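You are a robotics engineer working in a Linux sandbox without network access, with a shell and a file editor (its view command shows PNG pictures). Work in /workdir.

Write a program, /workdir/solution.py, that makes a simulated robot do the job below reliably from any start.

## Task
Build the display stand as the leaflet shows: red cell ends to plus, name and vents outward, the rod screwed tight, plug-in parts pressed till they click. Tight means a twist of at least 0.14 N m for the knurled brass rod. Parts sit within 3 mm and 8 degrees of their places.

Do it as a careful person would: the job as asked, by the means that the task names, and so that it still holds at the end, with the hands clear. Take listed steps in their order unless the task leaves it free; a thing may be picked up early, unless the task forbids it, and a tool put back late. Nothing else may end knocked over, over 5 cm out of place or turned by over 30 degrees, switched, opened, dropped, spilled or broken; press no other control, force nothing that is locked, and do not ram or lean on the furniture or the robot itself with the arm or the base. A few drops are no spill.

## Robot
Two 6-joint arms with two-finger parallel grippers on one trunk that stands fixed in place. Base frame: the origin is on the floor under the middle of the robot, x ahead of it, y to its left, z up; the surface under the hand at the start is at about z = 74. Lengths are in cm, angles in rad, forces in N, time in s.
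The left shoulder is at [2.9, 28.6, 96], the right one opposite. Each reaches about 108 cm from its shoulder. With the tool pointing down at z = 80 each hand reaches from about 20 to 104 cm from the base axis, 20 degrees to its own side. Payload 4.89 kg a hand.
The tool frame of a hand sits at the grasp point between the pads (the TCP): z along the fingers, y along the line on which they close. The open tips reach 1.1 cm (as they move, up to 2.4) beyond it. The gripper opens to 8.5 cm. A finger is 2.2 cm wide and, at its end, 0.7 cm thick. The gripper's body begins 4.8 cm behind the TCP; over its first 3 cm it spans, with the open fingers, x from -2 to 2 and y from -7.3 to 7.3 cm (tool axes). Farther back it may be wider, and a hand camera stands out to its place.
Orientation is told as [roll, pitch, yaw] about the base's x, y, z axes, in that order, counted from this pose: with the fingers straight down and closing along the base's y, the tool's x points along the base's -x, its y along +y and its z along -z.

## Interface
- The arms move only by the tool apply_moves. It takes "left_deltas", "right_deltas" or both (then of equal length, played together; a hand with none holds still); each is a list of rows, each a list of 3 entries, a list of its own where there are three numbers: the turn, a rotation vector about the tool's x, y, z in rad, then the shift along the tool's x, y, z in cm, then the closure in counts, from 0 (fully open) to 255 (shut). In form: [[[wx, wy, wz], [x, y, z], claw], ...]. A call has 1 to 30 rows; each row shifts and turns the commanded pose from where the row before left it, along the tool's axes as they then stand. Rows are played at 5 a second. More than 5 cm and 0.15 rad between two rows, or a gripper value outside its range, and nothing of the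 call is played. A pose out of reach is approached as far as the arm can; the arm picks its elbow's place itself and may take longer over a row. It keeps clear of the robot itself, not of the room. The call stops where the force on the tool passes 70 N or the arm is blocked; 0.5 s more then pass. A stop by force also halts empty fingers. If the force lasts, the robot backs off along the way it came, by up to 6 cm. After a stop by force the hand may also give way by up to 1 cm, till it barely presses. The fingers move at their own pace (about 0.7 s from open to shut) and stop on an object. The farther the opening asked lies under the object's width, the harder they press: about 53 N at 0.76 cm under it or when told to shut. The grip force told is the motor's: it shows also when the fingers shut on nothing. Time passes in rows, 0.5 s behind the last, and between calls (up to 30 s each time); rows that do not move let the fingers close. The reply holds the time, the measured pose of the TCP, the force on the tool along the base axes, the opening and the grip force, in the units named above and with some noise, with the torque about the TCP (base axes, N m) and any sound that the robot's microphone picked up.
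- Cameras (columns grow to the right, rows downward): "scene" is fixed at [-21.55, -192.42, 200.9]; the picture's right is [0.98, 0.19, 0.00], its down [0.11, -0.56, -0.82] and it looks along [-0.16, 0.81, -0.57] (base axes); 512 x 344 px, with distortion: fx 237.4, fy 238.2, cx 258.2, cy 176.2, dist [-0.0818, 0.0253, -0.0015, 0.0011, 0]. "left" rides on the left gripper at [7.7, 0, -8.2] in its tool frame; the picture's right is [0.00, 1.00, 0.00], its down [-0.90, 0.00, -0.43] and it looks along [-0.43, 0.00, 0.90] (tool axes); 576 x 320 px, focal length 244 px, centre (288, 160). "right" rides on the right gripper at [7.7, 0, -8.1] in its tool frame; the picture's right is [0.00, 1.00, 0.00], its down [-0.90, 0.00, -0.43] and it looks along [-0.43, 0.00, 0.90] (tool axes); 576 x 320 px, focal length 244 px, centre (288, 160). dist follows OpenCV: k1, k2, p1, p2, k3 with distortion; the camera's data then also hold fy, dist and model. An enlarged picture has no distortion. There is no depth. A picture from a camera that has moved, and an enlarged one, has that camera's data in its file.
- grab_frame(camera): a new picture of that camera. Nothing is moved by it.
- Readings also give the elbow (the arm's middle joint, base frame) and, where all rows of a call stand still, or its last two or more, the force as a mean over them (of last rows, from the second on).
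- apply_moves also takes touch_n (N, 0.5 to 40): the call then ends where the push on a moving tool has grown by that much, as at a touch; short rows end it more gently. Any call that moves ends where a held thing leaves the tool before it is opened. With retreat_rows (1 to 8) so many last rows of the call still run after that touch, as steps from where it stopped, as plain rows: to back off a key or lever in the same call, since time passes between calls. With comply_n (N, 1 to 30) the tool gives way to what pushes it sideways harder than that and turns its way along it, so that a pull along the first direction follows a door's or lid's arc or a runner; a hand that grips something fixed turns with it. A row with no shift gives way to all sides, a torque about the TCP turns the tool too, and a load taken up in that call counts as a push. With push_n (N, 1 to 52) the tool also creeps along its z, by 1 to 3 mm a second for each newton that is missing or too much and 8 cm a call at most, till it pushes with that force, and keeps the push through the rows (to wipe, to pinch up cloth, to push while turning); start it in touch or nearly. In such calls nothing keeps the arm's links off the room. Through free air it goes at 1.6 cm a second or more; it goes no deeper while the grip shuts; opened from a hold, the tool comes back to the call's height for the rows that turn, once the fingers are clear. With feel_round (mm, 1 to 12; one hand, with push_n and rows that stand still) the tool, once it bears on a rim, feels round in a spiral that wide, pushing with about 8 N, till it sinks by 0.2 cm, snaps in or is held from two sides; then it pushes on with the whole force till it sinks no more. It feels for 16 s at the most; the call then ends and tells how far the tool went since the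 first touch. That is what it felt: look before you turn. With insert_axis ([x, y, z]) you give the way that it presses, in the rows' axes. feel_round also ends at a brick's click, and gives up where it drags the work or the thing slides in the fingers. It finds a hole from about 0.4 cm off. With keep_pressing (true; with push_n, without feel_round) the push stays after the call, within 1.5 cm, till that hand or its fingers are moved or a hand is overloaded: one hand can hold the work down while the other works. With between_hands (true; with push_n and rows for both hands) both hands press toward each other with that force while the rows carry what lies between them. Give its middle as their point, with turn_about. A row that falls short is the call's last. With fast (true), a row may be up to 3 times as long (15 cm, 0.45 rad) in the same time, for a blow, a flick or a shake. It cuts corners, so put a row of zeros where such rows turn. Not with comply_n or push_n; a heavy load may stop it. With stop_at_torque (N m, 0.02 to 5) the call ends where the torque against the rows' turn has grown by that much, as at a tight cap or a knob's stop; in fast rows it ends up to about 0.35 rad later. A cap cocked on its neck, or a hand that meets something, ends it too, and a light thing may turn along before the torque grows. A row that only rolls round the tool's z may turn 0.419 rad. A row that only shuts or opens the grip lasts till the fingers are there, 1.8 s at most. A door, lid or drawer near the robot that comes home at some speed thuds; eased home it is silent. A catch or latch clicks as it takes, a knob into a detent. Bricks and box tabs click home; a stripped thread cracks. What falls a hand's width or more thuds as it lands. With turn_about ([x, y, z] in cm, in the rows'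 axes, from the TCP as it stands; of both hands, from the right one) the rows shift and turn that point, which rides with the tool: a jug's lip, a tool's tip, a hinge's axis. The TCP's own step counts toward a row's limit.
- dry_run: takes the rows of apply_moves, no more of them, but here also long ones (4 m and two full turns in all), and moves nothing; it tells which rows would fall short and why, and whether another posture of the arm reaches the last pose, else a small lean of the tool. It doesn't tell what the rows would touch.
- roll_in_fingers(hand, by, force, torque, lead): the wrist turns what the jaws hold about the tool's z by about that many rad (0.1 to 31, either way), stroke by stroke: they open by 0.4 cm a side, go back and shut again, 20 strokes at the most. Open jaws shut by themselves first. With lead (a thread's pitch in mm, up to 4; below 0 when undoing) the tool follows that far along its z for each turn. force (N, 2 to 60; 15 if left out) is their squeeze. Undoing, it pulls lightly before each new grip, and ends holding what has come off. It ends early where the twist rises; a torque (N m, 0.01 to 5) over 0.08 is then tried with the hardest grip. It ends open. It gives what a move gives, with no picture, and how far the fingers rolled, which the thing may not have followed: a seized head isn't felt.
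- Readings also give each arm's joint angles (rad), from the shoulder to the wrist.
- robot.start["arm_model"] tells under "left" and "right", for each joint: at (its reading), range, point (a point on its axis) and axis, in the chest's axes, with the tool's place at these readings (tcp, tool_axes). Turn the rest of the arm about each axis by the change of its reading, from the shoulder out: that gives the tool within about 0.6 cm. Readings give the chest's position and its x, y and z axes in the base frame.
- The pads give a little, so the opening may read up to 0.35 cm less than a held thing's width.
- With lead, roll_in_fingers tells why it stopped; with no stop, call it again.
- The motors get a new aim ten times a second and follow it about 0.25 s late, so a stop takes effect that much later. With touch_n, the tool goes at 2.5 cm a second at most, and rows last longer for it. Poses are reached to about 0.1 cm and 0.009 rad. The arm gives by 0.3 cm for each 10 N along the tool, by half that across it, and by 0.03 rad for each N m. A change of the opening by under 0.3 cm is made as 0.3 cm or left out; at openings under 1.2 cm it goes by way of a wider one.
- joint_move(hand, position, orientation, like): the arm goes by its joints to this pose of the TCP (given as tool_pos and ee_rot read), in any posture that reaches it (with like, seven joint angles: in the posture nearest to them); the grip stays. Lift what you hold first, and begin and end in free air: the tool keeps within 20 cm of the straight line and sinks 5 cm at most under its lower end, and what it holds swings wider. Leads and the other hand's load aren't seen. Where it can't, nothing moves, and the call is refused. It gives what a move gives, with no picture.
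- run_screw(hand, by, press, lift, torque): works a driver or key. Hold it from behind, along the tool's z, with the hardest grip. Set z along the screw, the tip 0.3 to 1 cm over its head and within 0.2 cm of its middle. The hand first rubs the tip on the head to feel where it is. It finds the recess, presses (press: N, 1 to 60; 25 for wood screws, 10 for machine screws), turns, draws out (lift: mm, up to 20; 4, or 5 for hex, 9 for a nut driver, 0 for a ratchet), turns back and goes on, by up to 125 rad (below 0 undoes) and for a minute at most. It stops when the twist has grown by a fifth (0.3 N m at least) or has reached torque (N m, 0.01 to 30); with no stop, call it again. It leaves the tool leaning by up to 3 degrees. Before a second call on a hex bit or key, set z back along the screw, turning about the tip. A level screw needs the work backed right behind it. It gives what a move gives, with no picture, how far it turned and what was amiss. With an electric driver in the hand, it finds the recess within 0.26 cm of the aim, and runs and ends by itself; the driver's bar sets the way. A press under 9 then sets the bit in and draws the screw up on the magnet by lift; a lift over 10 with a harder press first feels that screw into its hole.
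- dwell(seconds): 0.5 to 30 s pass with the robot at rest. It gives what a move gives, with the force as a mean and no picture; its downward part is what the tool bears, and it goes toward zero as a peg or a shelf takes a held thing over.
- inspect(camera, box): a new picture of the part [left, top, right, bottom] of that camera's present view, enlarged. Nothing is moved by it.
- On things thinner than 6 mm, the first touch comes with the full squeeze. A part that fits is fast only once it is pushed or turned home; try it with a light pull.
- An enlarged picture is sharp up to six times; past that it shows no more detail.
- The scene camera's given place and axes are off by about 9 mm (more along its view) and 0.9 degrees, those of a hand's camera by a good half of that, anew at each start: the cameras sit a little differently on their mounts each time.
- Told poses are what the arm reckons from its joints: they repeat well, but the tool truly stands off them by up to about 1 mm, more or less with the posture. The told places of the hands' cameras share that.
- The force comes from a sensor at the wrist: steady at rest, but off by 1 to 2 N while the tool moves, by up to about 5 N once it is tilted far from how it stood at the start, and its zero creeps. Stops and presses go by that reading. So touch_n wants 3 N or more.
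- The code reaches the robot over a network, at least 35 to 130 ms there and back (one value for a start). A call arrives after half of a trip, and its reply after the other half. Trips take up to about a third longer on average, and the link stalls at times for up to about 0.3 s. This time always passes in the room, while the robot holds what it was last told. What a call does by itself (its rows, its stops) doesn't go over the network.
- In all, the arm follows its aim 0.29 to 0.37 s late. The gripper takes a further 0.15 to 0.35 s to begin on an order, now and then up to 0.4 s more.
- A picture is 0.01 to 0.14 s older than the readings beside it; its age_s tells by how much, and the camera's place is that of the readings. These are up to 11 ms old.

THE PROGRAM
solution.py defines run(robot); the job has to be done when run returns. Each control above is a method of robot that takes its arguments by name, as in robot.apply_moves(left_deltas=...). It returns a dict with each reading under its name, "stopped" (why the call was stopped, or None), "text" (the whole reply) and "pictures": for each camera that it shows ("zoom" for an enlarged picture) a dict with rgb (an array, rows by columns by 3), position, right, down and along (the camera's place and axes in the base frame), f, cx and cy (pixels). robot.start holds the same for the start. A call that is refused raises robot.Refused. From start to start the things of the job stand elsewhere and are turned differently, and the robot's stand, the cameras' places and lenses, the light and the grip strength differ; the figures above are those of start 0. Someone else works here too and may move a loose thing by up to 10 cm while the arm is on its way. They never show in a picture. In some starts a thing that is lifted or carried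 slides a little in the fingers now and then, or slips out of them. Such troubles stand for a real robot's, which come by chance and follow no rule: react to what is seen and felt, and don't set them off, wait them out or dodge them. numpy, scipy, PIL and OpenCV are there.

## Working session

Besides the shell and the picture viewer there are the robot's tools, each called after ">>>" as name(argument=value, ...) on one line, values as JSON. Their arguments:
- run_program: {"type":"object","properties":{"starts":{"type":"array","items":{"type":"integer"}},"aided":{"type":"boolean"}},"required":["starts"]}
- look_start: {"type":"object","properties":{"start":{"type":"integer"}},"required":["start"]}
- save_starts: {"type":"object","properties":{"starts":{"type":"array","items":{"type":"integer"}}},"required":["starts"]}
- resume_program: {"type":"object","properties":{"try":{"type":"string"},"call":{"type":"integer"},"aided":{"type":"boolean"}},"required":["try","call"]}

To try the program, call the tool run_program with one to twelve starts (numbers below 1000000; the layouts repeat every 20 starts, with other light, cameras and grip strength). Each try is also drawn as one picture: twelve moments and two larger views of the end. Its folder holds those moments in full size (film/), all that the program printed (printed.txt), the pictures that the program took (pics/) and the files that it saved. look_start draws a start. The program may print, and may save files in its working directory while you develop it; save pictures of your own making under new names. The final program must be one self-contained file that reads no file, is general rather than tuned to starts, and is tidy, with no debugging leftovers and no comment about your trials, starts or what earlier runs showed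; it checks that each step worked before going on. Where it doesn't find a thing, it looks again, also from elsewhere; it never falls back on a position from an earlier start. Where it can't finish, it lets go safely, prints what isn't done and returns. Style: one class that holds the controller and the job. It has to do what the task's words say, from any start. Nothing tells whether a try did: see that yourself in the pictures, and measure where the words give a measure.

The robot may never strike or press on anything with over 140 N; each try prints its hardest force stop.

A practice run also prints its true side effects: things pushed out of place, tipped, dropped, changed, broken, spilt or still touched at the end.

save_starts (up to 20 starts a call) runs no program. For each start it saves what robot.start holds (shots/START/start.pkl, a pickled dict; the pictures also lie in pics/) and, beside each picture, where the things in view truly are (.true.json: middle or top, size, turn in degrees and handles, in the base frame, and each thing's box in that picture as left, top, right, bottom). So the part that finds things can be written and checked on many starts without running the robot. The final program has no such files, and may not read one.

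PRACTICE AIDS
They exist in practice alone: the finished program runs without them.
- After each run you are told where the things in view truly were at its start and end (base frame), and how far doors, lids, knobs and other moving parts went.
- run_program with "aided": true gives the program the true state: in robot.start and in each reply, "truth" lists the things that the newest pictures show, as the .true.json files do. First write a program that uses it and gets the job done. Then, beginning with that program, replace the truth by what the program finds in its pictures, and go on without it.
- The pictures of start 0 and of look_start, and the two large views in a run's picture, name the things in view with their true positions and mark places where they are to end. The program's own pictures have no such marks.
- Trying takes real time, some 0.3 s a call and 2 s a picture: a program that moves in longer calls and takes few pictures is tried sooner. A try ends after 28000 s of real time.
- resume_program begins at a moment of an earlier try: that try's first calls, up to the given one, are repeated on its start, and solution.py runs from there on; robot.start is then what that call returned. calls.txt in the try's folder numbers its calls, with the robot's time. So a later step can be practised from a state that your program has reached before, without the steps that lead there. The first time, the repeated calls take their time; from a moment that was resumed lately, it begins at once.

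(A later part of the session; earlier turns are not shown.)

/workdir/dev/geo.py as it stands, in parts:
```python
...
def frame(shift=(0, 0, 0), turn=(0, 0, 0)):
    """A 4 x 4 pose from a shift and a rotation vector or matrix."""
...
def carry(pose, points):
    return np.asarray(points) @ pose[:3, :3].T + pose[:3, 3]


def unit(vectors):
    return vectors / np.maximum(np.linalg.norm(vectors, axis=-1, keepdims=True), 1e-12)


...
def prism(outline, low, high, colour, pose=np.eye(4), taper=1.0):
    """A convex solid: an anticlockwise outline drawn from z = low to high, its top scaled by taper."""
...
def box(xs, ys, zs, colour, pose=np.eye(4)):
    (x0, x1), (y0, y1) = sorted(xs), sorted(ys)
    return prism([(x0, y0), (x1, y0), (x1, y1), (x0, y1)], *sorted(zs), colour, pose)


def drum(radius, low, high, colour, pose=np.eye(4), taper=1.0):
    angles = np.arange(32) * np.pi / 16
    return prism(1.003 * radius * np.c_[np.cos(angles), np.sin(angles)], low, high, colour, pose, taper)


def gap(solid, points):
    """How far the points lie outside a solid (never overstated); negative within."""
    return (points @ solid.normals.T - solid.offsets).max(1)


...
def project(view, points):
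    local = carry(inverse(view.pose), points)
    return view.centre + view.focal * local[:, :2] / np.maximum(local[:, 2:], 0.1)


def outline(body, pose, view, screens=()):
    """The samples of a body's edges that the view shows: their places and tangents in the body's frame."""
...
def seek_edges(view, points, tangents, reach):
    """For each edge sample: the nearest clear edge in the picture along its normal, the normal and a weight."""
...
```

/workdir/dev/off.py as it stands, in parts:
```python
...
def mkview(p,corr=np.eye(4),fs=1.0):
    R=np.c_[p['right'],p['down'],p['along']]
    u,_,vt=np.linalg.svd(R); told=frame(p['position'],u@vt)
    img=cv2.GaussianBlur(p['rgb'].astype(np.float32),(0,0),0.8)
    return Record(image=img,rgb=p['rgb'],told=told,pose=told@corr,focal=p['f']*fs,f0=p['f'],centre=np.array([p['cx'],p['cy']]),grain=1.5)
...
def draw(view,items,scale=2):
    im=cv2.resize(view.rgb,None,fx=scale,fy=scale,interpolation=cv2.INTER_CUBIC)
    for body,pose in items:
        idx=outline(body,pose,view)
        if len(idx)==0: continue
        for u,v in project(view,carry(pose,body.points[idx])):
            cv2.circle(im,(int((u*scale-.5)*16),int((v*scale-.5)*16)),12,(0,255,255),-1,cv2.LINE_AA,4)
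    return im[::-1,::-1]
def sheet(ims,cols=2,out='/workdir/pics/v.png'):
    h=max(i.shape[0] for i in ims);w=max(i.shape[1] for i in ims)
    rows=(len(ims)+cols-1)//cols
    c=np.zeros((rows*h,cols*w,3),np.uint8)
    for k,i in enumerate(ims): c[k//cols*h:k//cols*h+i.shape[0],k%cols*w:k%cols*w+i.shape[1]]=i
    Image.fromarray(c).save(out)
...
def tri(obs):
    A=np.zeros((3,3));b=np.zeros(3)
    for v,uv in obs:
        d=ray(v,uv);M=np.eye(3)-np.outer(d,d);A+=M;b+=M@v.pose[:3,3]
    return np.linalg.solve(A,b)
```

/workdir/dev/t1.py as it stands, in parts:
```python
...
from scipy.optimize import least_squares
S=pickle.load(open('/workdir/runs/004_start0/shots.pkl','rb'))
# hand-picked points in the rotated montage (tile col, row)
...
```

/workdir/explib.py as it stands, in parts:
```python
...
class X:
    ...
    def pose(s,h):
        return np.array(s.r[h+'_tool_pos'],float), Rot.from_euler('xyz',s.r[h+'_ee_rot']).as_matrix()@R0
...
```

View /workdir/pics/v.png

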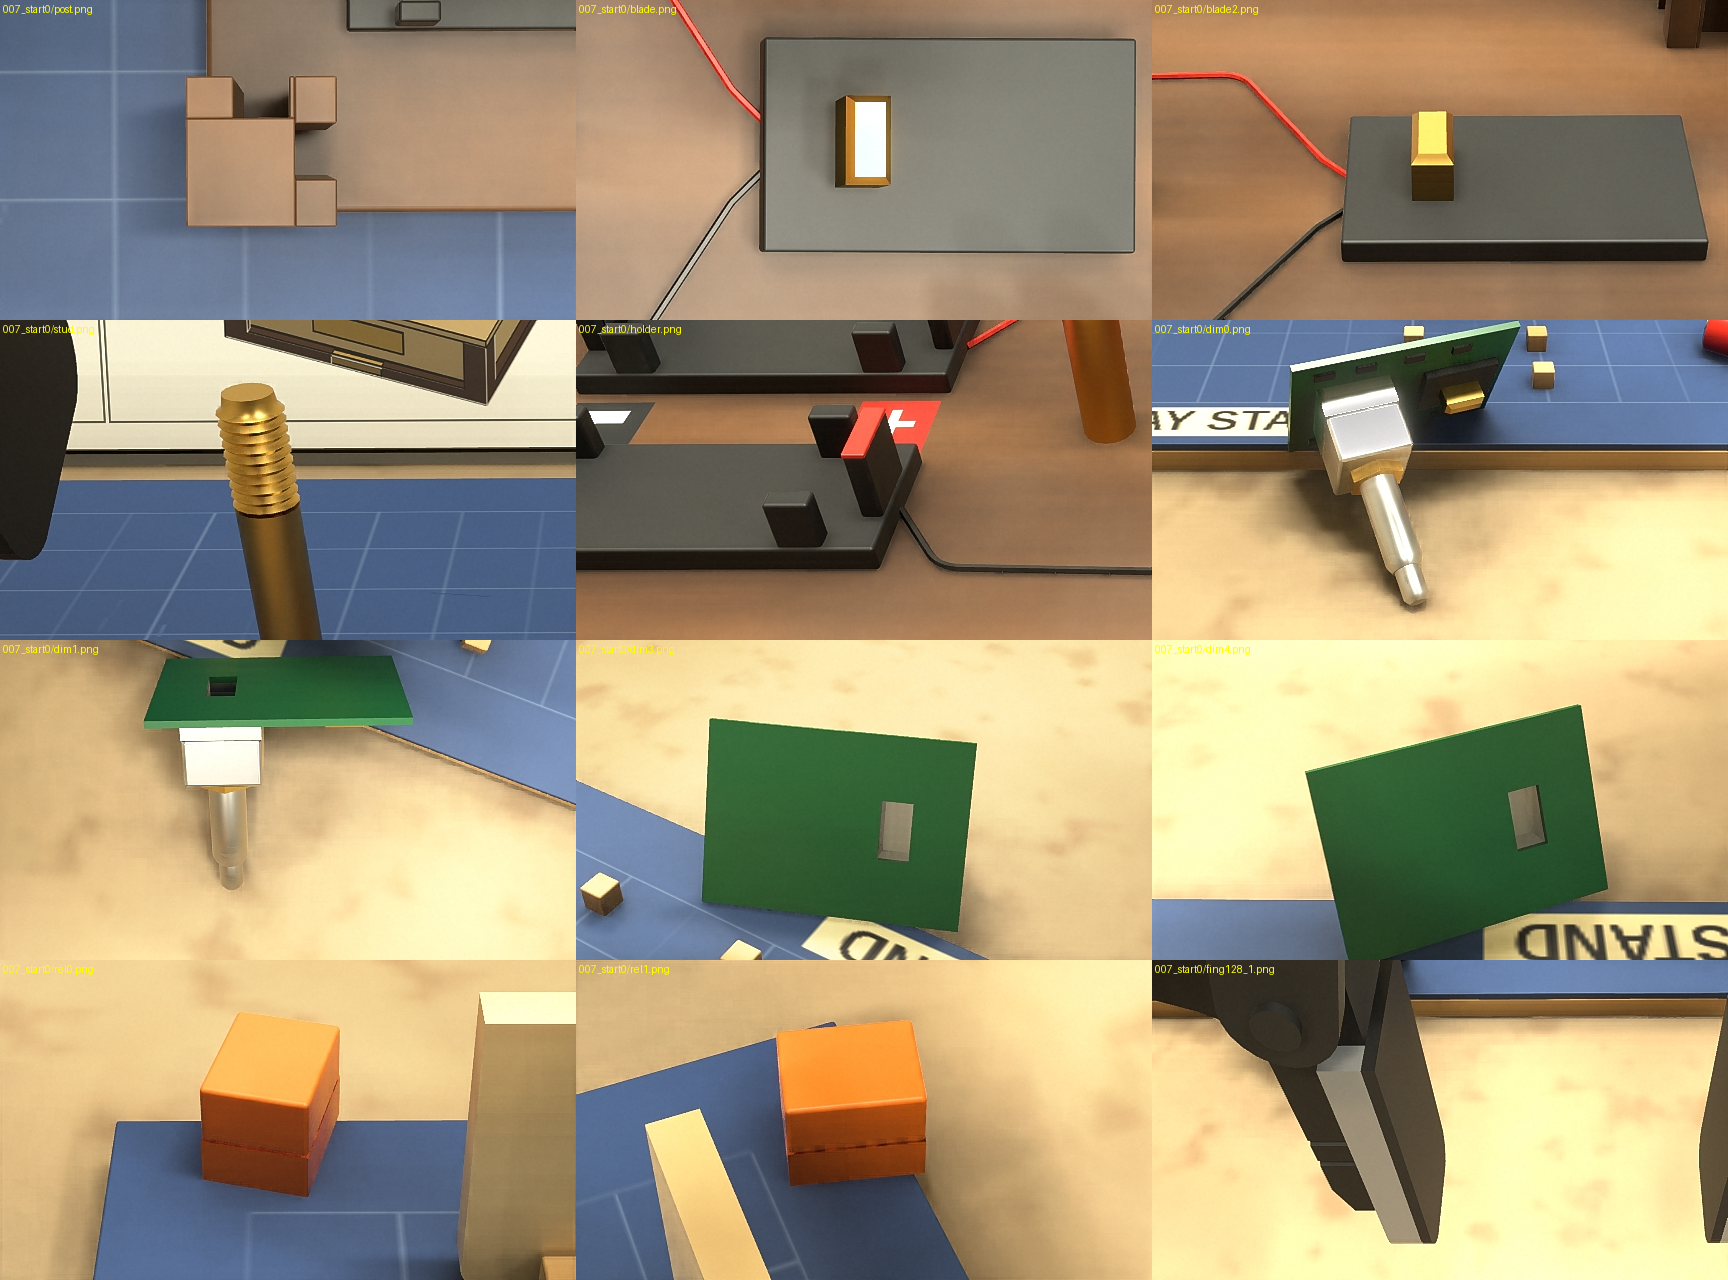

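```bash
cd /workdir/dev; cat >> off.py <<'E'

from scipy.optimize import least_squares
def samples(solids,spacing):
    """topology-stable samples: rows (solid, a, b, t) and a body"""
    top=[];rows=[]
    for si,s in enumerate(solids):
        for a,b,one,other in s.edges:
            A,B=s.corners[a],s.corners[b]; n=max(1,int(np.linalg.norm(B-A)/spacing))
            n1,n2=(s.normals[-1],s.normals[-1]) if s.flat else (s.normals[one],s.normals[other])
            for t in (np.arange(n)+.5)/n:
                top.append((si,a,b,t)); rows.append(np.r_[A+t*(B-A),unit(B-A),n1,n2,s.flat or n1@n2<.9])
    top=np.array(top);rows=np.array(rows);keep=np.ones(len(top),bool)
    for si,o in enumerate(solids):
        if o.flat: continue
        same=np.array([solids[int(k)].colour==o.colour for k in top[:,0]])&(top[:,0]!=si)
        keep&=~(same&(gap(o,rows[:,:3])<.004))
    top=top[keep];rows=rows[keep]
    off=np.cumsum([0]+[len(s.corners) for s in solids])
    ia=(off[top[:,0].astype(int)]+top[:,1]).astype(int);ib=(off[top[:,0].astype(int)]+top[:,2]).astype(int);t=top[:,3:4]
    def pts(sol):
        c=np.concatenate([s.corners for s in sol]);return c[ia]*(1-t)+c[ib]*t
    return Record(solids=solids,points=rows[:,:3],tangents=rows[:,3:6],normals=(rows[:,6:9],rows[:,9:12]),sharp=rows[:,12]>0,corners=np.concatenate([s.corners for s in solids])),pts
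def paramfit(build,par,pose,views,groups,corr,fs,free_cam,pose_sig,reaches=(10,6,4,3,3),spacing=.2,gsig=(.04,.0015),fixed=(),screens=None):
    names=[k for k in par if k not in fixed]; ng=max(groups)+1
    x=np.r_[[par[k] for k in names],np.zeros(6),corr,fs,np.zeros(6*ng)]; n=len(names); x0=x.copy()
    sig=np.r_[np.full(n,.3),pose_sig,np.array([1,1,1,.03,.03,.03,.03])*(1 if free_cam else 1e-5),np.tile(np.repeat(gsig,3),ng)]
    def setup(x):
        for v,g in zip(views,groups):
            e=x[n+13+6*g:n+19+6*g]
            v.pose=v.told@frame(x[n+6:n+9],x[n+9:n+12])@frame([0,3.5,10.5])@frame(e[:3],e[3:])@frame([0,-3.5,-10.5]); v.focal=v.f0*x[n+12]
        return frame(pose[:3,3]+x[n:n+3],cv2.Rodrigues(x[n+3:n+6])[0]@pose[:3,:3])
    def mk(x): return build(Record(**{**par,**dict(zip(names,x[:n]))}))
    for reach in reaches:
        P=setup(x); body,pts=samples(mk(x),spacing); obs=[]
        for v in views:
            idx=outline(body,P,v,screens(v) if screens else ())
            if len(idx)==0: obs.append(None);continue
            r=max(2,int(reach*(v.f0/732)**.5))
            obs.append((idx,*seek_edges(v,carry(P,body.points[idx]),body.tangents[idx]@P[:3,:3].T,r)))
        def res(x,pp=None):
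            P=setup(x); pp=carry(P,pts(mk(x)) if pp is None else pp)
            return np.concatenate([((project(v,pp[o[0]])-o[1])*o[2]).sum(1) for v,o in zip(views,obs) if o])
        w0=np.concatenate([o[3] for o in obs if o]); r=res(x); pp=pts(mk(x))
        J=np.array([(res(x+np.eye(len(x))[i]*1e-4,None if i<n else pp)-r)/1e-4 for i in range(len(x))]).T
        d=np.zeros(len(x))
        for it in range(8):
            w=w0/(1+((r+J@d)/(reach/4))**2)**1.5
            H=J.T@(J*w[:,None])/9+np.diag(sig**-2.)
            d=-np.linalg.solve(H,J.T@(w*r)/9+(x-x0)/sig**2)
        x=x+d
    sd=np.sqrt(np.diag(np.linalg.inv(H))); P=setup(x)
    print('median res',np.median(np.abs(r+J@d)).round(2),'n',len(r))
    print(', '.join(f'{k}={x[i]:.3f}({sd[i]*1000:.0f})' for i,k in enumerate(names)))
    print('pose',P[:3,3].round(3),x[n+3:n+6].round(4),'cam',x[n+6:n+13].round(4)); print('groups',x[n+13:].reshape(-1,6)[:,:3].round(2).tolist())
    return samples(mk(x),spacing)[0],P,x[n+6:n+13]
def groupsof(views):
    g=[];keys=[]
    for v in views:
        for i,k in enumerate(keys):
            if np.abs(k-v.told).max()<.03: g.append(i);break
        else: keys.append(v.told);g.append(len(keys)-1)
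    return g
E
cat > t2.py <<'E'
from off import *
S=pickle.load(open('/workdir/runs/007_start0/shots.pkl','rb'))
S4=pickle.load(open('/workdir/runs/004_start0/shots.pkl','rb'))
names=[k for k in S if k.startswith('cal') or k in('post','blade','blade2','stud','holder')]
views=[mkview(S[k]) for k in names]+[mkview(S4[k]) for k in S4 if k.startswith('floor')]
names+= [k for k in S4 if k.startswith('floor')]
par=dict(fx=5.7,fy=10.5,f0=.4,f1=1.05,pt=5.45,bx=4.37,by=9.15,lip=.5,ox=5.13,ix=4.4,iix=3.85,oy=9.93,iy=9.2,iiy=8.65,
 lx=5.1,ly=2,padx=1.5,pad0=3.4,pad1=8.55,padz=1.43,bly=4.6,blw=.3,bll=.55,blz=2.2,blt=2.3,sr=.4,st=9,
 hx=1.9,hw=1.1,h0=2.7,h1=8.4,hz=1.4,ew=.5,e0=2.8,e1=3.1,e2=8.15,e3=8.45,ez=2.5,cx0=.8,cx1=1.1,c0=3.4,c1=4.0,c2=7.2,c3=7.8,cz=2.1,px=.6,p0=2.7,p1=3.9)
def build(p):
    s=[box((-p.fx,p.fx),(-p.fy,p.fy),(p.f0,p.f1),'brown')]
    for a in(-1,1):
        for b in(-1,1):
            z=(p.f1,p.pt)
            for xs,ys in [((p.bx,p.fx),(p.by,p.fy)),((p.ox,p.fx),(p.by-p.lip,p.by)),((p.iix,p.ix),(p.by-p.lip,p.by)),((p.bx-p.lip,p.bx),(p.oy,p.fy)),((p.bx-p.lip,p.bx),(p.iiy,p.iy))]:
                s.append(box(a*np.array(xs),b*np.array(ys),z,'brown'))
        x=a*p.hx
        s.append(box((x-p.hw,x+p.hw),(p.h0,p.h1),(p.f1,p.hz),'black'))
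        s.append(box((x-p.ew,x+p.ew),(p.e0,p.e1),(p.hz,p.ez),'black'))
        s.append(box((x-p.ew,x+p.ew),(p.e2,p.e3),(p.hz,p.ez),'black'))
        for b in (-1,1):
            for ys in [(p.c0,p.c1),(p.c2,p.c3)]: s.append(box((x+b*p.cx0,x+b*p.cx1),ys,(p.hz,p.cz),'black'))
    s.append(box((-p.fx,-p.lx),(-p.ly,p.ly),(p.f1,p.f1),'yellow'))
    s.append(box((-p.px,p.px),(p.p0,p.p1),(p.f1,p.f1),'red'))
    s.append(box((-p.padx,p.padx),(-p.pad1,-p.pad0),(p.f1,p.padz),'black'))
    s.append(box((-p.bll,p.bll),(-p.bly-p.blw,-p.bly+p.blw),(p.padz,p.blz),'brass'))
    s.append(drum(p.sr,p.f1,p.st-.3,'brass'));s.append(drum(p.sr-.05,p.st-.3,p.st,'brass',taper=.75))
    return s
body,P,cam=paramfit(build,par,frame([72,-3,74.9]),views,groupsof(views),[-0.2254,-0.0619,0.3966,-0.001,0.0012,0.0065],1.0,True,[.1,.1,1e-4,.001,.001,.001],reaches=(12,8,6,4,3,3),spacing=.25)
sheet([draw(views[names.index(k)],[(body,P)],1.5) for k in ['post','cal0_5','cal4_5','cal1_4','cal4_0','cal0_6']])
E
time python3 t2.py
```

```text
median res 0.3 n 36443
fx=5.685(20), fy=10.483(37), f0=1.028(46), f1=1.019(42), pt=5.414(42), bx=4.458(16), by=9.261(33), lip=0.555(4), ox=5.134(18), ix=4.401(22), iix=3.901(15), oy=9.940(35), iy=9.198(36), iiy=8.706(31), lx=5.183(20), ly=2.010(16), padx=1.495(6), pad0=3.420(13), pad1=8.604(31), padz=1.423(42), bly=4.675(18), blw=0.274(7), bll=0.596(9), blz=2.076(48), blt=2.300(300), sr=0.389(2), st=9.053(47), hx=1.901(7), hw=1.095(5), h0=2.613(11), h1=8.408(30), hz=1.418(42), ew=0.485(6), e0=2.633(11), e1=2.935(13), e2=8.085(30), e3=8.363(31), ez=2.532(43), cx0=0.777(6), cx1=1.042(6), c0=3.314(14), c1=3.897(16), c2=7.122(26), c3=7.696(29), cz=2.160(42), px=0.613(9), p0=2.703(14), p1=3.913(18)
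pose [72.022 -2.995 74.9  ] [ 0.0003  0.0004 -0.    ] cam [-2.478e-01  1.000e-02  6.829e-01  3.100e-03  1.500e-03  9.000e-04
  9.930e-01]
groups [[0.01, 0.01, 0.0], [-0.01, -0.02, -0.01], [0.01, -0.02, 0.02], [0.0, -0.0, 0.01], [0.01, -0.0, 0.03], [-0.01, 0.02, -0.01], [-0.0, -0.02, -0.0], [-0.02, 0.0, -0.01], [0.01, 0.0, -0.0], [-0.0, 0.02, 0.02], [0.01, 0.01, -0.02], [-0.01, 0.02, -0.01], [0.01, -0.01, -0.02]]
real	0m9.700s
user	0m10.832s
sys	0m0.510s
```

View /workdir/pics/v.png

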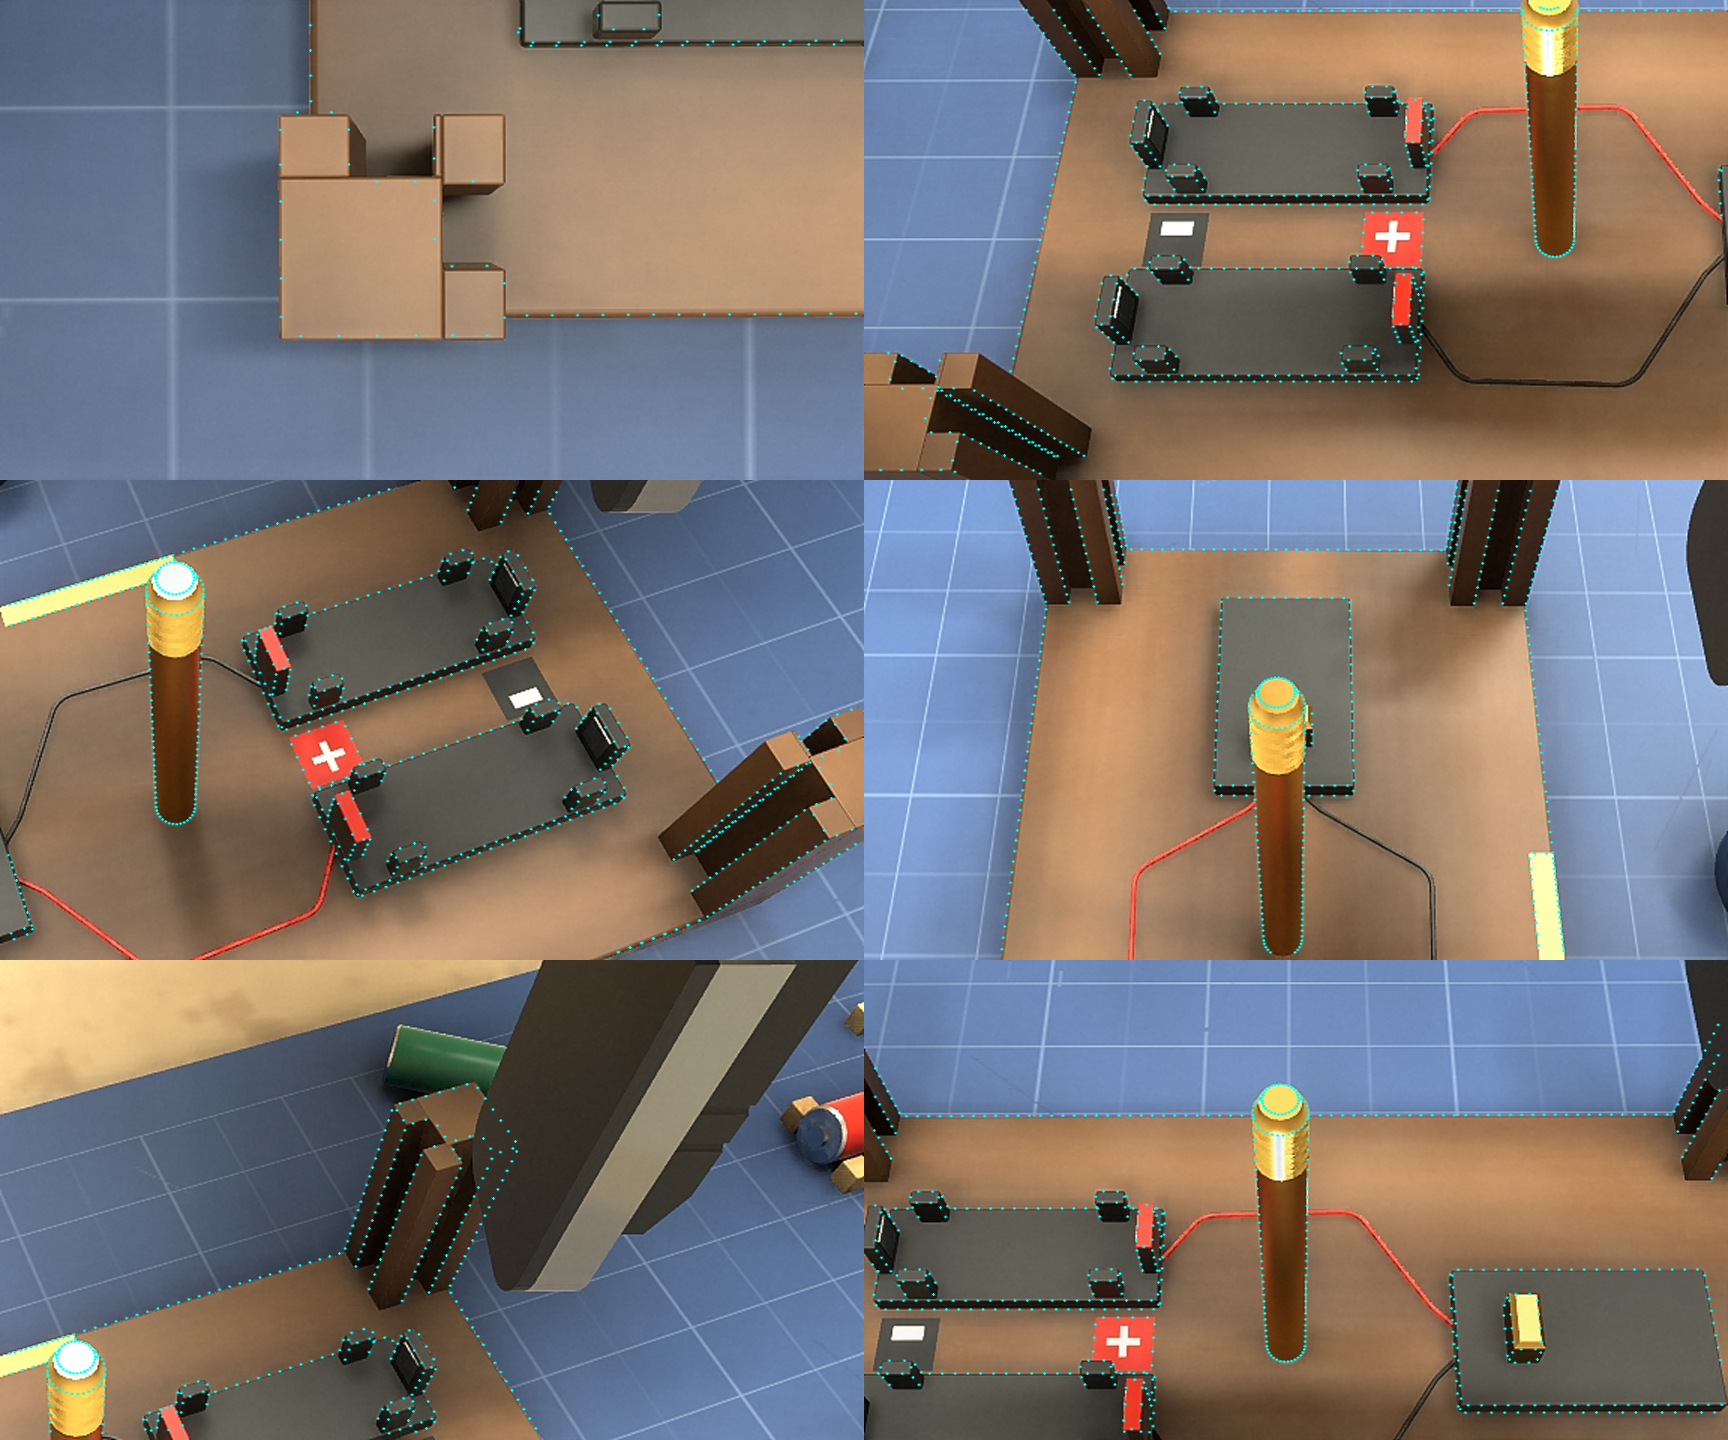

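```bash
cd /workdir/dev; cat > t3.py <<'E'
from off import *
exec(open('t2.py').read().split('body,P,cam')[0])
par.update(fx=5.7,fy=10.5,f0=0,f1=1.0,pt=5.4,bx=4.4,by=9.2,ox=5.145,ix=4.455,iix=3.9,oy=9.945,iy=9.255,iiy=8.7,lx=5.2,pad1=8.6,padz=1.4,bly=4.67,blz=2.0,h0=2.6,hz=1.4,e0=2.63,e1=2.93,e2=8.07,e3=8.37,c0=3.3,c1=3.9,c2=7.1,c3=7.7,cx1=1.05,cz=2.15)
import off
body,P,cam=paramfit(build,par,frame([72,-3,74.9]),views,groupsof(views),[-0.2478,0.01,0.68,0.003,0.0015,0.0009],1.0,True,[.1,.1,1e-4,.001,.001,.001],reaches=(5,4,3,3),spacing=.25,fixed=('fx','fy','f0','f1','pt','blt'))
pickle.dump(cam,open('cam0.pkl','wb'))
corr=frame(cam[:3],cam[3:6])
def V(ks): return [mkview((S if k in S else S4)[k],corr,cam[6]) for k in ks]
vs=V(['dim0','dim1','dim2','dim3','dim4','dimmer_a','dimmer_b'])
def P2(i,x,y): return (vs[i],(576-x%576,320-y%320))
# board corners
a=tri([P2(1,145,727),P2(2,976,743)]) if 0 else tri([P2(0,1291,366),P2(1,145,721),P2(3,976,743)])
b=tri([P2(0,1519,321),P2(1,412,717),P2(3,710,718)])
c=tri([P2(1,391,656),P2(3,702,901),P2(4,1607,888)][:2])
tip=tri([P2(0,1413,598),P2(1,231,884)])
print(a,b,c,tip,np.linalg.norm(a-b),np.linalg.norm(c-b))
ex=unit(b-a);ey=unit((c-b)-ex*((c-b)@ex));ez=np.cross(ex,ey)
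mid=(a+c)/2
if ez@(tip-mid)<0: ez=-ez;ey=-ey
R=np.c_[ex,ey,ez];print(R.T@(tip-mid))
# part frame: x along the long side (toward the relay), origin mid of the underside
par=dict(L=2.8,W=2.0,t=.16,px=-1.35,ph=.8,pw=.8,pz=2.0,sr=.4,sz=4.6,tr=.25,tz=5.4,hx=.32,hy=.63,rx=1.5,rw=.75,rl=.95,rz=.45,bw=.25,bl=.5,bz=1.0,nz=2.25,nr=.6)
def build(p):
    at=frame([p.px,0,0])
    return [box((-p.L,p.L),(-p.W,p.W),(0,p.t),'green'),box((p.px-p.ph,p.px+p.ph),(-p.pw,p.pw),(p.t,p.pz),'grey'),drum(p.sr,p.nz,p.sz,'steel',at),drum(p.tr,p.sz,p.tz,'steel',at),
      box((p.px-p.hx,p.px+p.hx),(-p.hy,p.hy),(0,0),'black',frame(turn=[np.pi,0,0])),box((p.rx-p.rw,p.rx+p.rw),(-p.rl,p.rl),(p.t,p.rz),'black'),box((p.rx-p.bw,p.rx+p.bw),(-p.bl,p.bl),(p.rz,p.bz),'brass')]
body,P,_=paramfit(build,par,frame(mid,R),vs,groupsof(vs),cam[:6],cam[6],False,[1,1,1,.1,.1,.1],reaches=(20,14,10,8,6,4,3,3),spacing=.12,fixed=('nz','nr'))
print(np.degrees(np.arccos(P[2,2])))
sheet([draw(v,[(body,P)],1) for v in vs[:3]+vs[4:]],3)
E
python3 t3.py
```

```text
median res 0.27 n 39186
bx=4.468(4), by=9.279(5), lip=0.558(4), ox=5.143(4), ix=4.471(4), iix=3.911(3), oy=9.957(6), iy=9.279(6), iiy=8.722(4), lx=5.194(7), ly=2.013(14), padx=1.496(3), pad0=3.429(6), pad1=8.617(8), padz=1.410(9), bly=4.683(8), blw=0.275(7), bll=0.597(9), blz=2.060(26), sr=0.390(2), st=9.048(10), hx=1.904(2), hw=1.095(2), h0=2.616(5), h1=8.420(7), hz=1.406(8), ew=0.486(5), e0=2.636(7), e1=2.939(8), e2=8.097(9), e3=8.374(9), ez=2.519(14), cx0=0.779(5), cx1=1.043(5), c0=3.318(8), c1=3.903(8), c2=7.131(8), c3=7.707(10), cz=2.150(10), px=0.615(9), p0=2.707(11), p1=3.919(12)
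pose [72.022 -2.997 74.9  ] [0.0001 0.0004 0.0001] cam [-0.2518 -0.0095  0.6515  0.0024  0.0016  0.001   0.9934]
groups [[0.01, 0.0, 0.0], [-0.01, -0.02, -0.01], [0.02, -0.02, 0.03], [0.0, -0.0, 0.02], [0.01, -0.01, 0.03], [-0.01, 0.02, -0.01], [0.01, -0.01, 0.0], [-0.02, 0.01, -0.02], [0.0, -0.0, -0.0], [-0.0, 0.02, 0.01], [0.0, -0.01, -0.02], [-0.01, 0.02, -0.02], [0.01, -0.01, -0.02]]
[56.5519472  25.41900359 78.53588854] [58.60728127 20.23367479 78.53743182] [60.34236124 20.92686419 74.96664331] [53.50829309 22.68939505 74.31897502] 5.577816360524981 4.030079982169427
[-1.37104825  0.0564764   5.3534321 ]
median res 0.52 n 3651
L=2.816(7), W=2.003(6), t=0.003(6), px=-1.310(9), ph=0.892(8), pw=0.949(19), pz=1.948(14), sr=0.444(7), sz=4.574(18), tr=0.285(15), tz=5.432(21), hx=0.329(10), hy=0.605(17), rx=1.547(18), rw=1.014(23), rl=0.935(29), rz=0.321(11), bw=0.449(21), bl=0.270(36), bz=0.812(15)
pose [58.388 23.144 76.747] [ 0.0149 -0.0393  0.0029] cam [-0.2518 -0.0095  0.6515  0.0024  0.0016  0.001   0.9934]
groups [[0.01, 0.02, -0.0], [-0.02, 0.02, 0.02], [0.01, -0.03, 0.0], [-0.0, 0.03, -0.01], [0.03, 0.02, -0.01], [-0.01, -0.02, -0.0], [0.01, -0.03, 0.0]]
120.03139759695009
```

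View /workdir/pics/v.png

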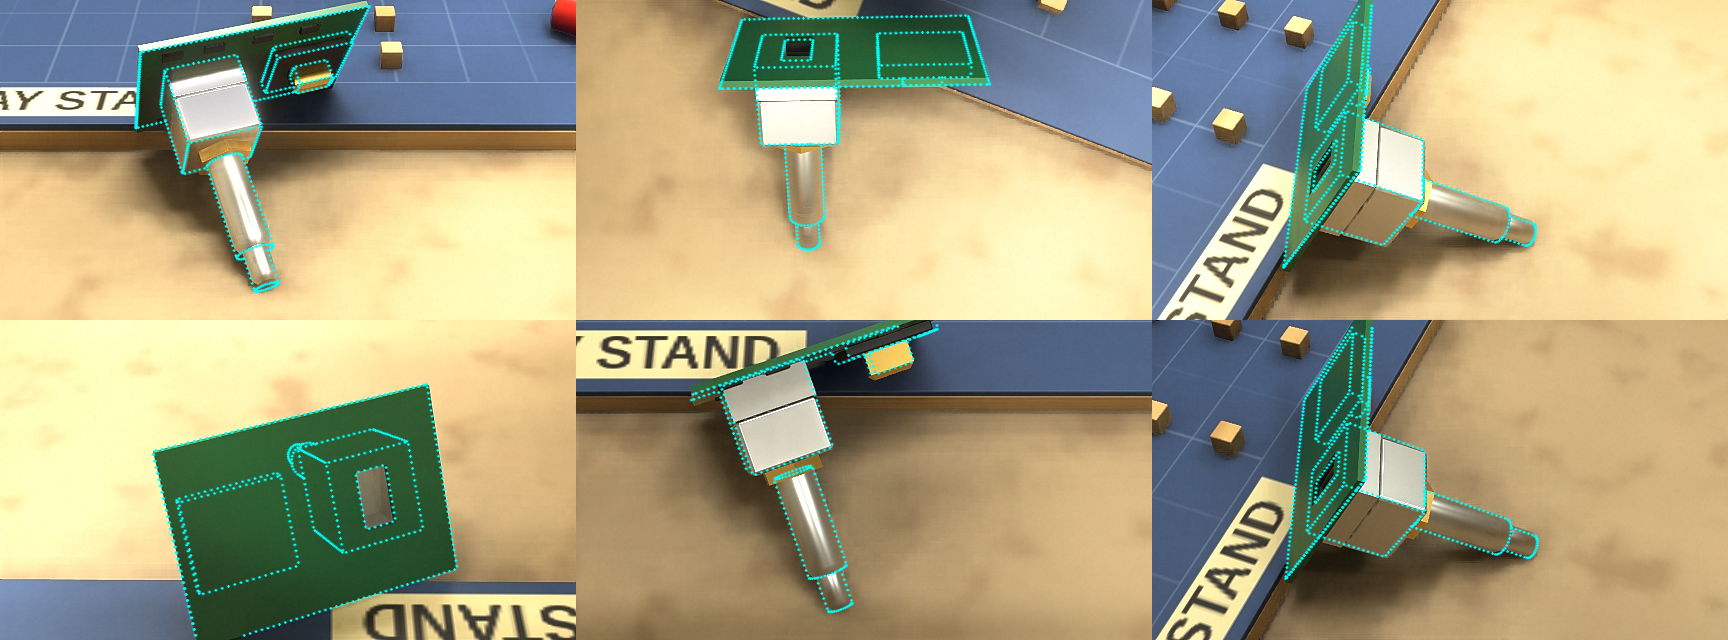

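```bash
cd /workdir/dev; cat > t4.py <<'E'
from off import *
S=pickle.load(open('/workdir/runs/007_start0/shots.pkl','rb'))
S4=pickle.load(open('/workdir/runs/004_start0/shots.pkl','rb'))
cam=pickle.load(open('cam0.pkl','rb'));corr=frame(cam[:3],cam[3:6])
def V(ks,c=corr): return [mkview((S if k in S else S4)[k],c,cam[6]) for k in ks]
ims=[]
def do(name,ks,build,par,pose,c=cam[:6],sig=[1,1,1,.1,.1,.1],free=False,fixed=(),reaches=(20,14,10,8,6,4,3,3),sp=.1,show=(0,),gs=(.04,.0015)):
    print('==',name); vs=V(ks)
    body,P,cc=paramfit(build,par,pose,vs,groupsof(vs),c,cam[6],free,sig,reaches=reaches,spacing=sp,fixed=fixed,gsig=gs)
    for i in show: ims.append(draw(vs[i],[(body,P)],1))
    return P,cc
flat=[1,1,1e-3,1e-4,1e-4,.1]
do('relay',['rel0','rel1','relay_a','relay_b'],lambda p:[box((-p.a,p.a),(-p.b,p.b),(0,p.s),'o'),box((-p.a,p.a),(-p.b,p.b),(p.s,p.h),'o2')],dict(a=.95,b=.75,s=.65,h=1.6),frame([89.9,34.7,74.9],[0,0,np.radians(-15)]),sig=flat)
do('weight',['weight_a','weight_b'],lambda p:[drum(p.r,0,p.h,'g'),drum(p.q,p.h+p.c,p.h+p.c,'k'),drum(p.r,p.h,p.h+p.c,'g2',taper=.95)],dict(r=2,h=1.5,c=.1,q=.46),frame([60.6,-4.8,74.9]),sig=flat,fixed=('c',),show=(1,))
ax=frame([0,0,0],[0,np.pi/2,0])
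do('cell',['cell2_a','cell2_b'],lambda p:[drum(p.r,-2.45,p.m,'g',ax),drum(p.r,p.m,p.e,'r',ax),drum(p.n,p.e,p.t,'s',ax)],dict(r=.71,m=1.1,e=2.42,t=2.55,n=.25),frame([66.9,21,75.6],[0,0,-np.pi/2]),sig=[1,1,1,1e-4,.01,.1],show=(1,))
def rack(p): return [box((x-p.t,x+p.t),(y-l,y+l),(0,p.h),'w') for x,y,l in [(5,25.5,p.l),(10,25.5,p.l),(15,31,p.e),(15,19.5,p.e)]]
do('panels',['panels_a','panels_b'],rack,dict(t=.3,l=9.1,e=4.35,h=4.4),frame([72,-3,74.9]),sig=[1,1,1e-3,1e-4,1e-4,1e-4],reaches=(5,4,3,3),sp=.3,show=())
def tip(w): return 2.45-5.715+np.sqrt(5.715**2-(w/2-.6)**2)
# right camera: flange at a known place
P,cr=do('flange',['flange_a','flange_b'],lambda p:[drum(p.r,0,p.h,'b'),drum(p.q,p.t,p.t,'k')],dict(r=1.7,h=.9,q=.46,t=1.1),frame([70,-20,74.9]),c=np.zeros(6),sig=[1e-3]*6,free=True,reaches=(40,30,20,14,10,8,6,4,3,3),show=(1,),gs=(.01,.001))
cr=cr[:6]
do('knob',['knob_a','knob_b'],lambda p:[drum(p.r,0,p.h,'w')],dict(r=1.2,h=1.6),frame([63.1,-23.5,74.9]),c=cr,sig=[1,1,1,1e-4,1e-4,1e-4],show=())
do('head',['head_a','head_b'],lambda p:[drum(p.r,0,p.h,'w'),drum(p.q,p.h,p.t,'r')],dict(r=1.2,h=1.7,t=1.8,q=.9),frame([71.2,-31.8,74.9]),c=cr,sig=[1,1,1,1e-4,1e-4,1e-4],show=(1,))
vs=V(['rod_a','rod_b'],frame(cr[:3],cr[3:]))
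def P2(i,x,y): return (vs[i],(576-x%576,320-y%320))
a=tri([P2(0,198,839),P2(1,793,750)]);b=tri([P2(0,380,752),P2(1,953,848)]);print(a,b,np.linalg.norm(a-b))
z=unit(b-a);x=unit(np.cross(Z,z))
do('rod',['rod_a','rod_b'],lambda p:[drum(p.r,0,p.h,'b'),drum(p.s,p.h,p.e,'c'),drum(p.q,p.e,p.t,'d')],dict(r=1.3,h=1.8,s=.5,e=9,q=.3,t=9.8),frame(a,np.c_[x,np.cross(z,x),z]),c=cr,show=(0,1),fixed=('t',))
def lid(p):
    o=[(p.b,-p.b+p.c),(p.b,p.b-p.c),(p.b-p.c,p.b),(-p.b+p.c,p.b),(-p.b,p.b-p.c),(-p.b,-p.b+p.c),(-p.b+p.c,-p.b),(p.b-p.c,-p.b)]
    return [box((-p.x,p.x),(-p.y,p.y),(0,p.t),'w'),prism(o,p.t,p.h,'b'),drum(p.q,p.h,p.h,'k'),drum(p.r,p.t,p.t,'k',frame([0,-p.d,0]))]
do('lid',['lid_a','lid_b'],lid,dict(x=5.7,y=10.5,t=.5,h=1.8,b=2.3,c=.55,q=.46,r=.52,d=4.7),frame([83.1,-34.2,74.9],[0,0,np.radians(-20)]),c=cr,sig=[1,1,1,.003,.003,.1],show=(0,1),sp=.2,reaches=(8,6,4,3,3))
sheet(ims,3)
E
python3 t4.py | grep -v groups
```

```text
== relay
median res 0.32 n 821
a=0.950(5), b=0.748(4), s=0.760(13), h=1.576(13)
pose [89.925 34.729 74.9  ] [ 0.     -0.      0.0101] cam [-0.2518 -0.0095  0.6515  0.0024  0.0016  0.001   0.9934]
== weight
median res 0.13 n 774
r=2.011(5), h=1.419(23), q=0.453(9)
pose [60.639 -4.847 74.9  ] [-0.      0.      0.0217] cam [-0.2518 -0.0095  0.6515  0.0024  0.0016  0.001   0.9934]
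== cell
median res 0.2 n 332
r=0.719(7), m=1.014(23), e=2.353(30), t=2.464(50), n=0.229(279)
pose [66.995 20.988 75.519] [0.     0.     0.0013] cam [-0.2518 -0.0095  0.6515  0.0024  0.0016  0.001   0.9934]
== panels
median res 0.18 n 1389
t=0.304(7), l=9.133(29), e=4.351(21), h=4.357(32)
pose [72.011 -2.967 74.9  ] [ 0. -0.  0.] cam [-0.2518 -0.0095  0.6515  0.0024  0.0016  0.001   0.9934]
== flange
median res 0.1 n 375
r=1.702(76), h=0.890(43), q=0.448(22), t=1.094(50)
pose [ 70.  -20.   74.9] [0. 0. 0.] cam [-0.0636 -0.0029 -0.0179  0.0109  0.0183 -0.0073  0.9938]
== knob
median res 0.73 n 246
r=1.136(9), h=1.562(41)
pose [ 63.089 -23.529  74.802] [-0.  0.  0.] cam [-0.0636 -0.0029 -0.0179  0.0109  0.0183 -0.0073  0.9934]
== head
median res 0.1 n 262
r=0.906(9), h=1.751(205), t=1.752(205), q=0.907(9)
pose [ 71.183 -31.849  74.891] [ 0. -0.  0.] cam [-0.0636 -0.0029 -0.0179  0.0109  0.0183 -0.0073  0.9934]
[ 66.11201598 -34.83572952  76.57039597] [ 71.29080113 -42.95115212  75.31757216] 9.708216464898484
== rod
median res 0.51 n 673
r=1.145(25), h=1.533(32), s=0.305(10), e=8.973(39), q=0.043(36)
pose [ 66.251 -34.629  76.515] [-0.0248 -0.0062 -0.0028] cam [-0.0636 -0.0029 -0.0179  0.0109  0.0183 -0.0073  0.9934]
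== lid
median res 0.2 n 1011
x=5.686(24), y=10.487(47), t=0.190(114), h=1.372(113), b=2.381(16), c=0.602(40), q=0.462(21), r=0.537(18), d=4.724(34)
pose [ 83.102 -34.191  75.25 ] [0.003  0.0003 0.0229] cam [-0.0636 -0.0029 -0.0179  0.0109  0.0183 -0.0073  0.9934]
```

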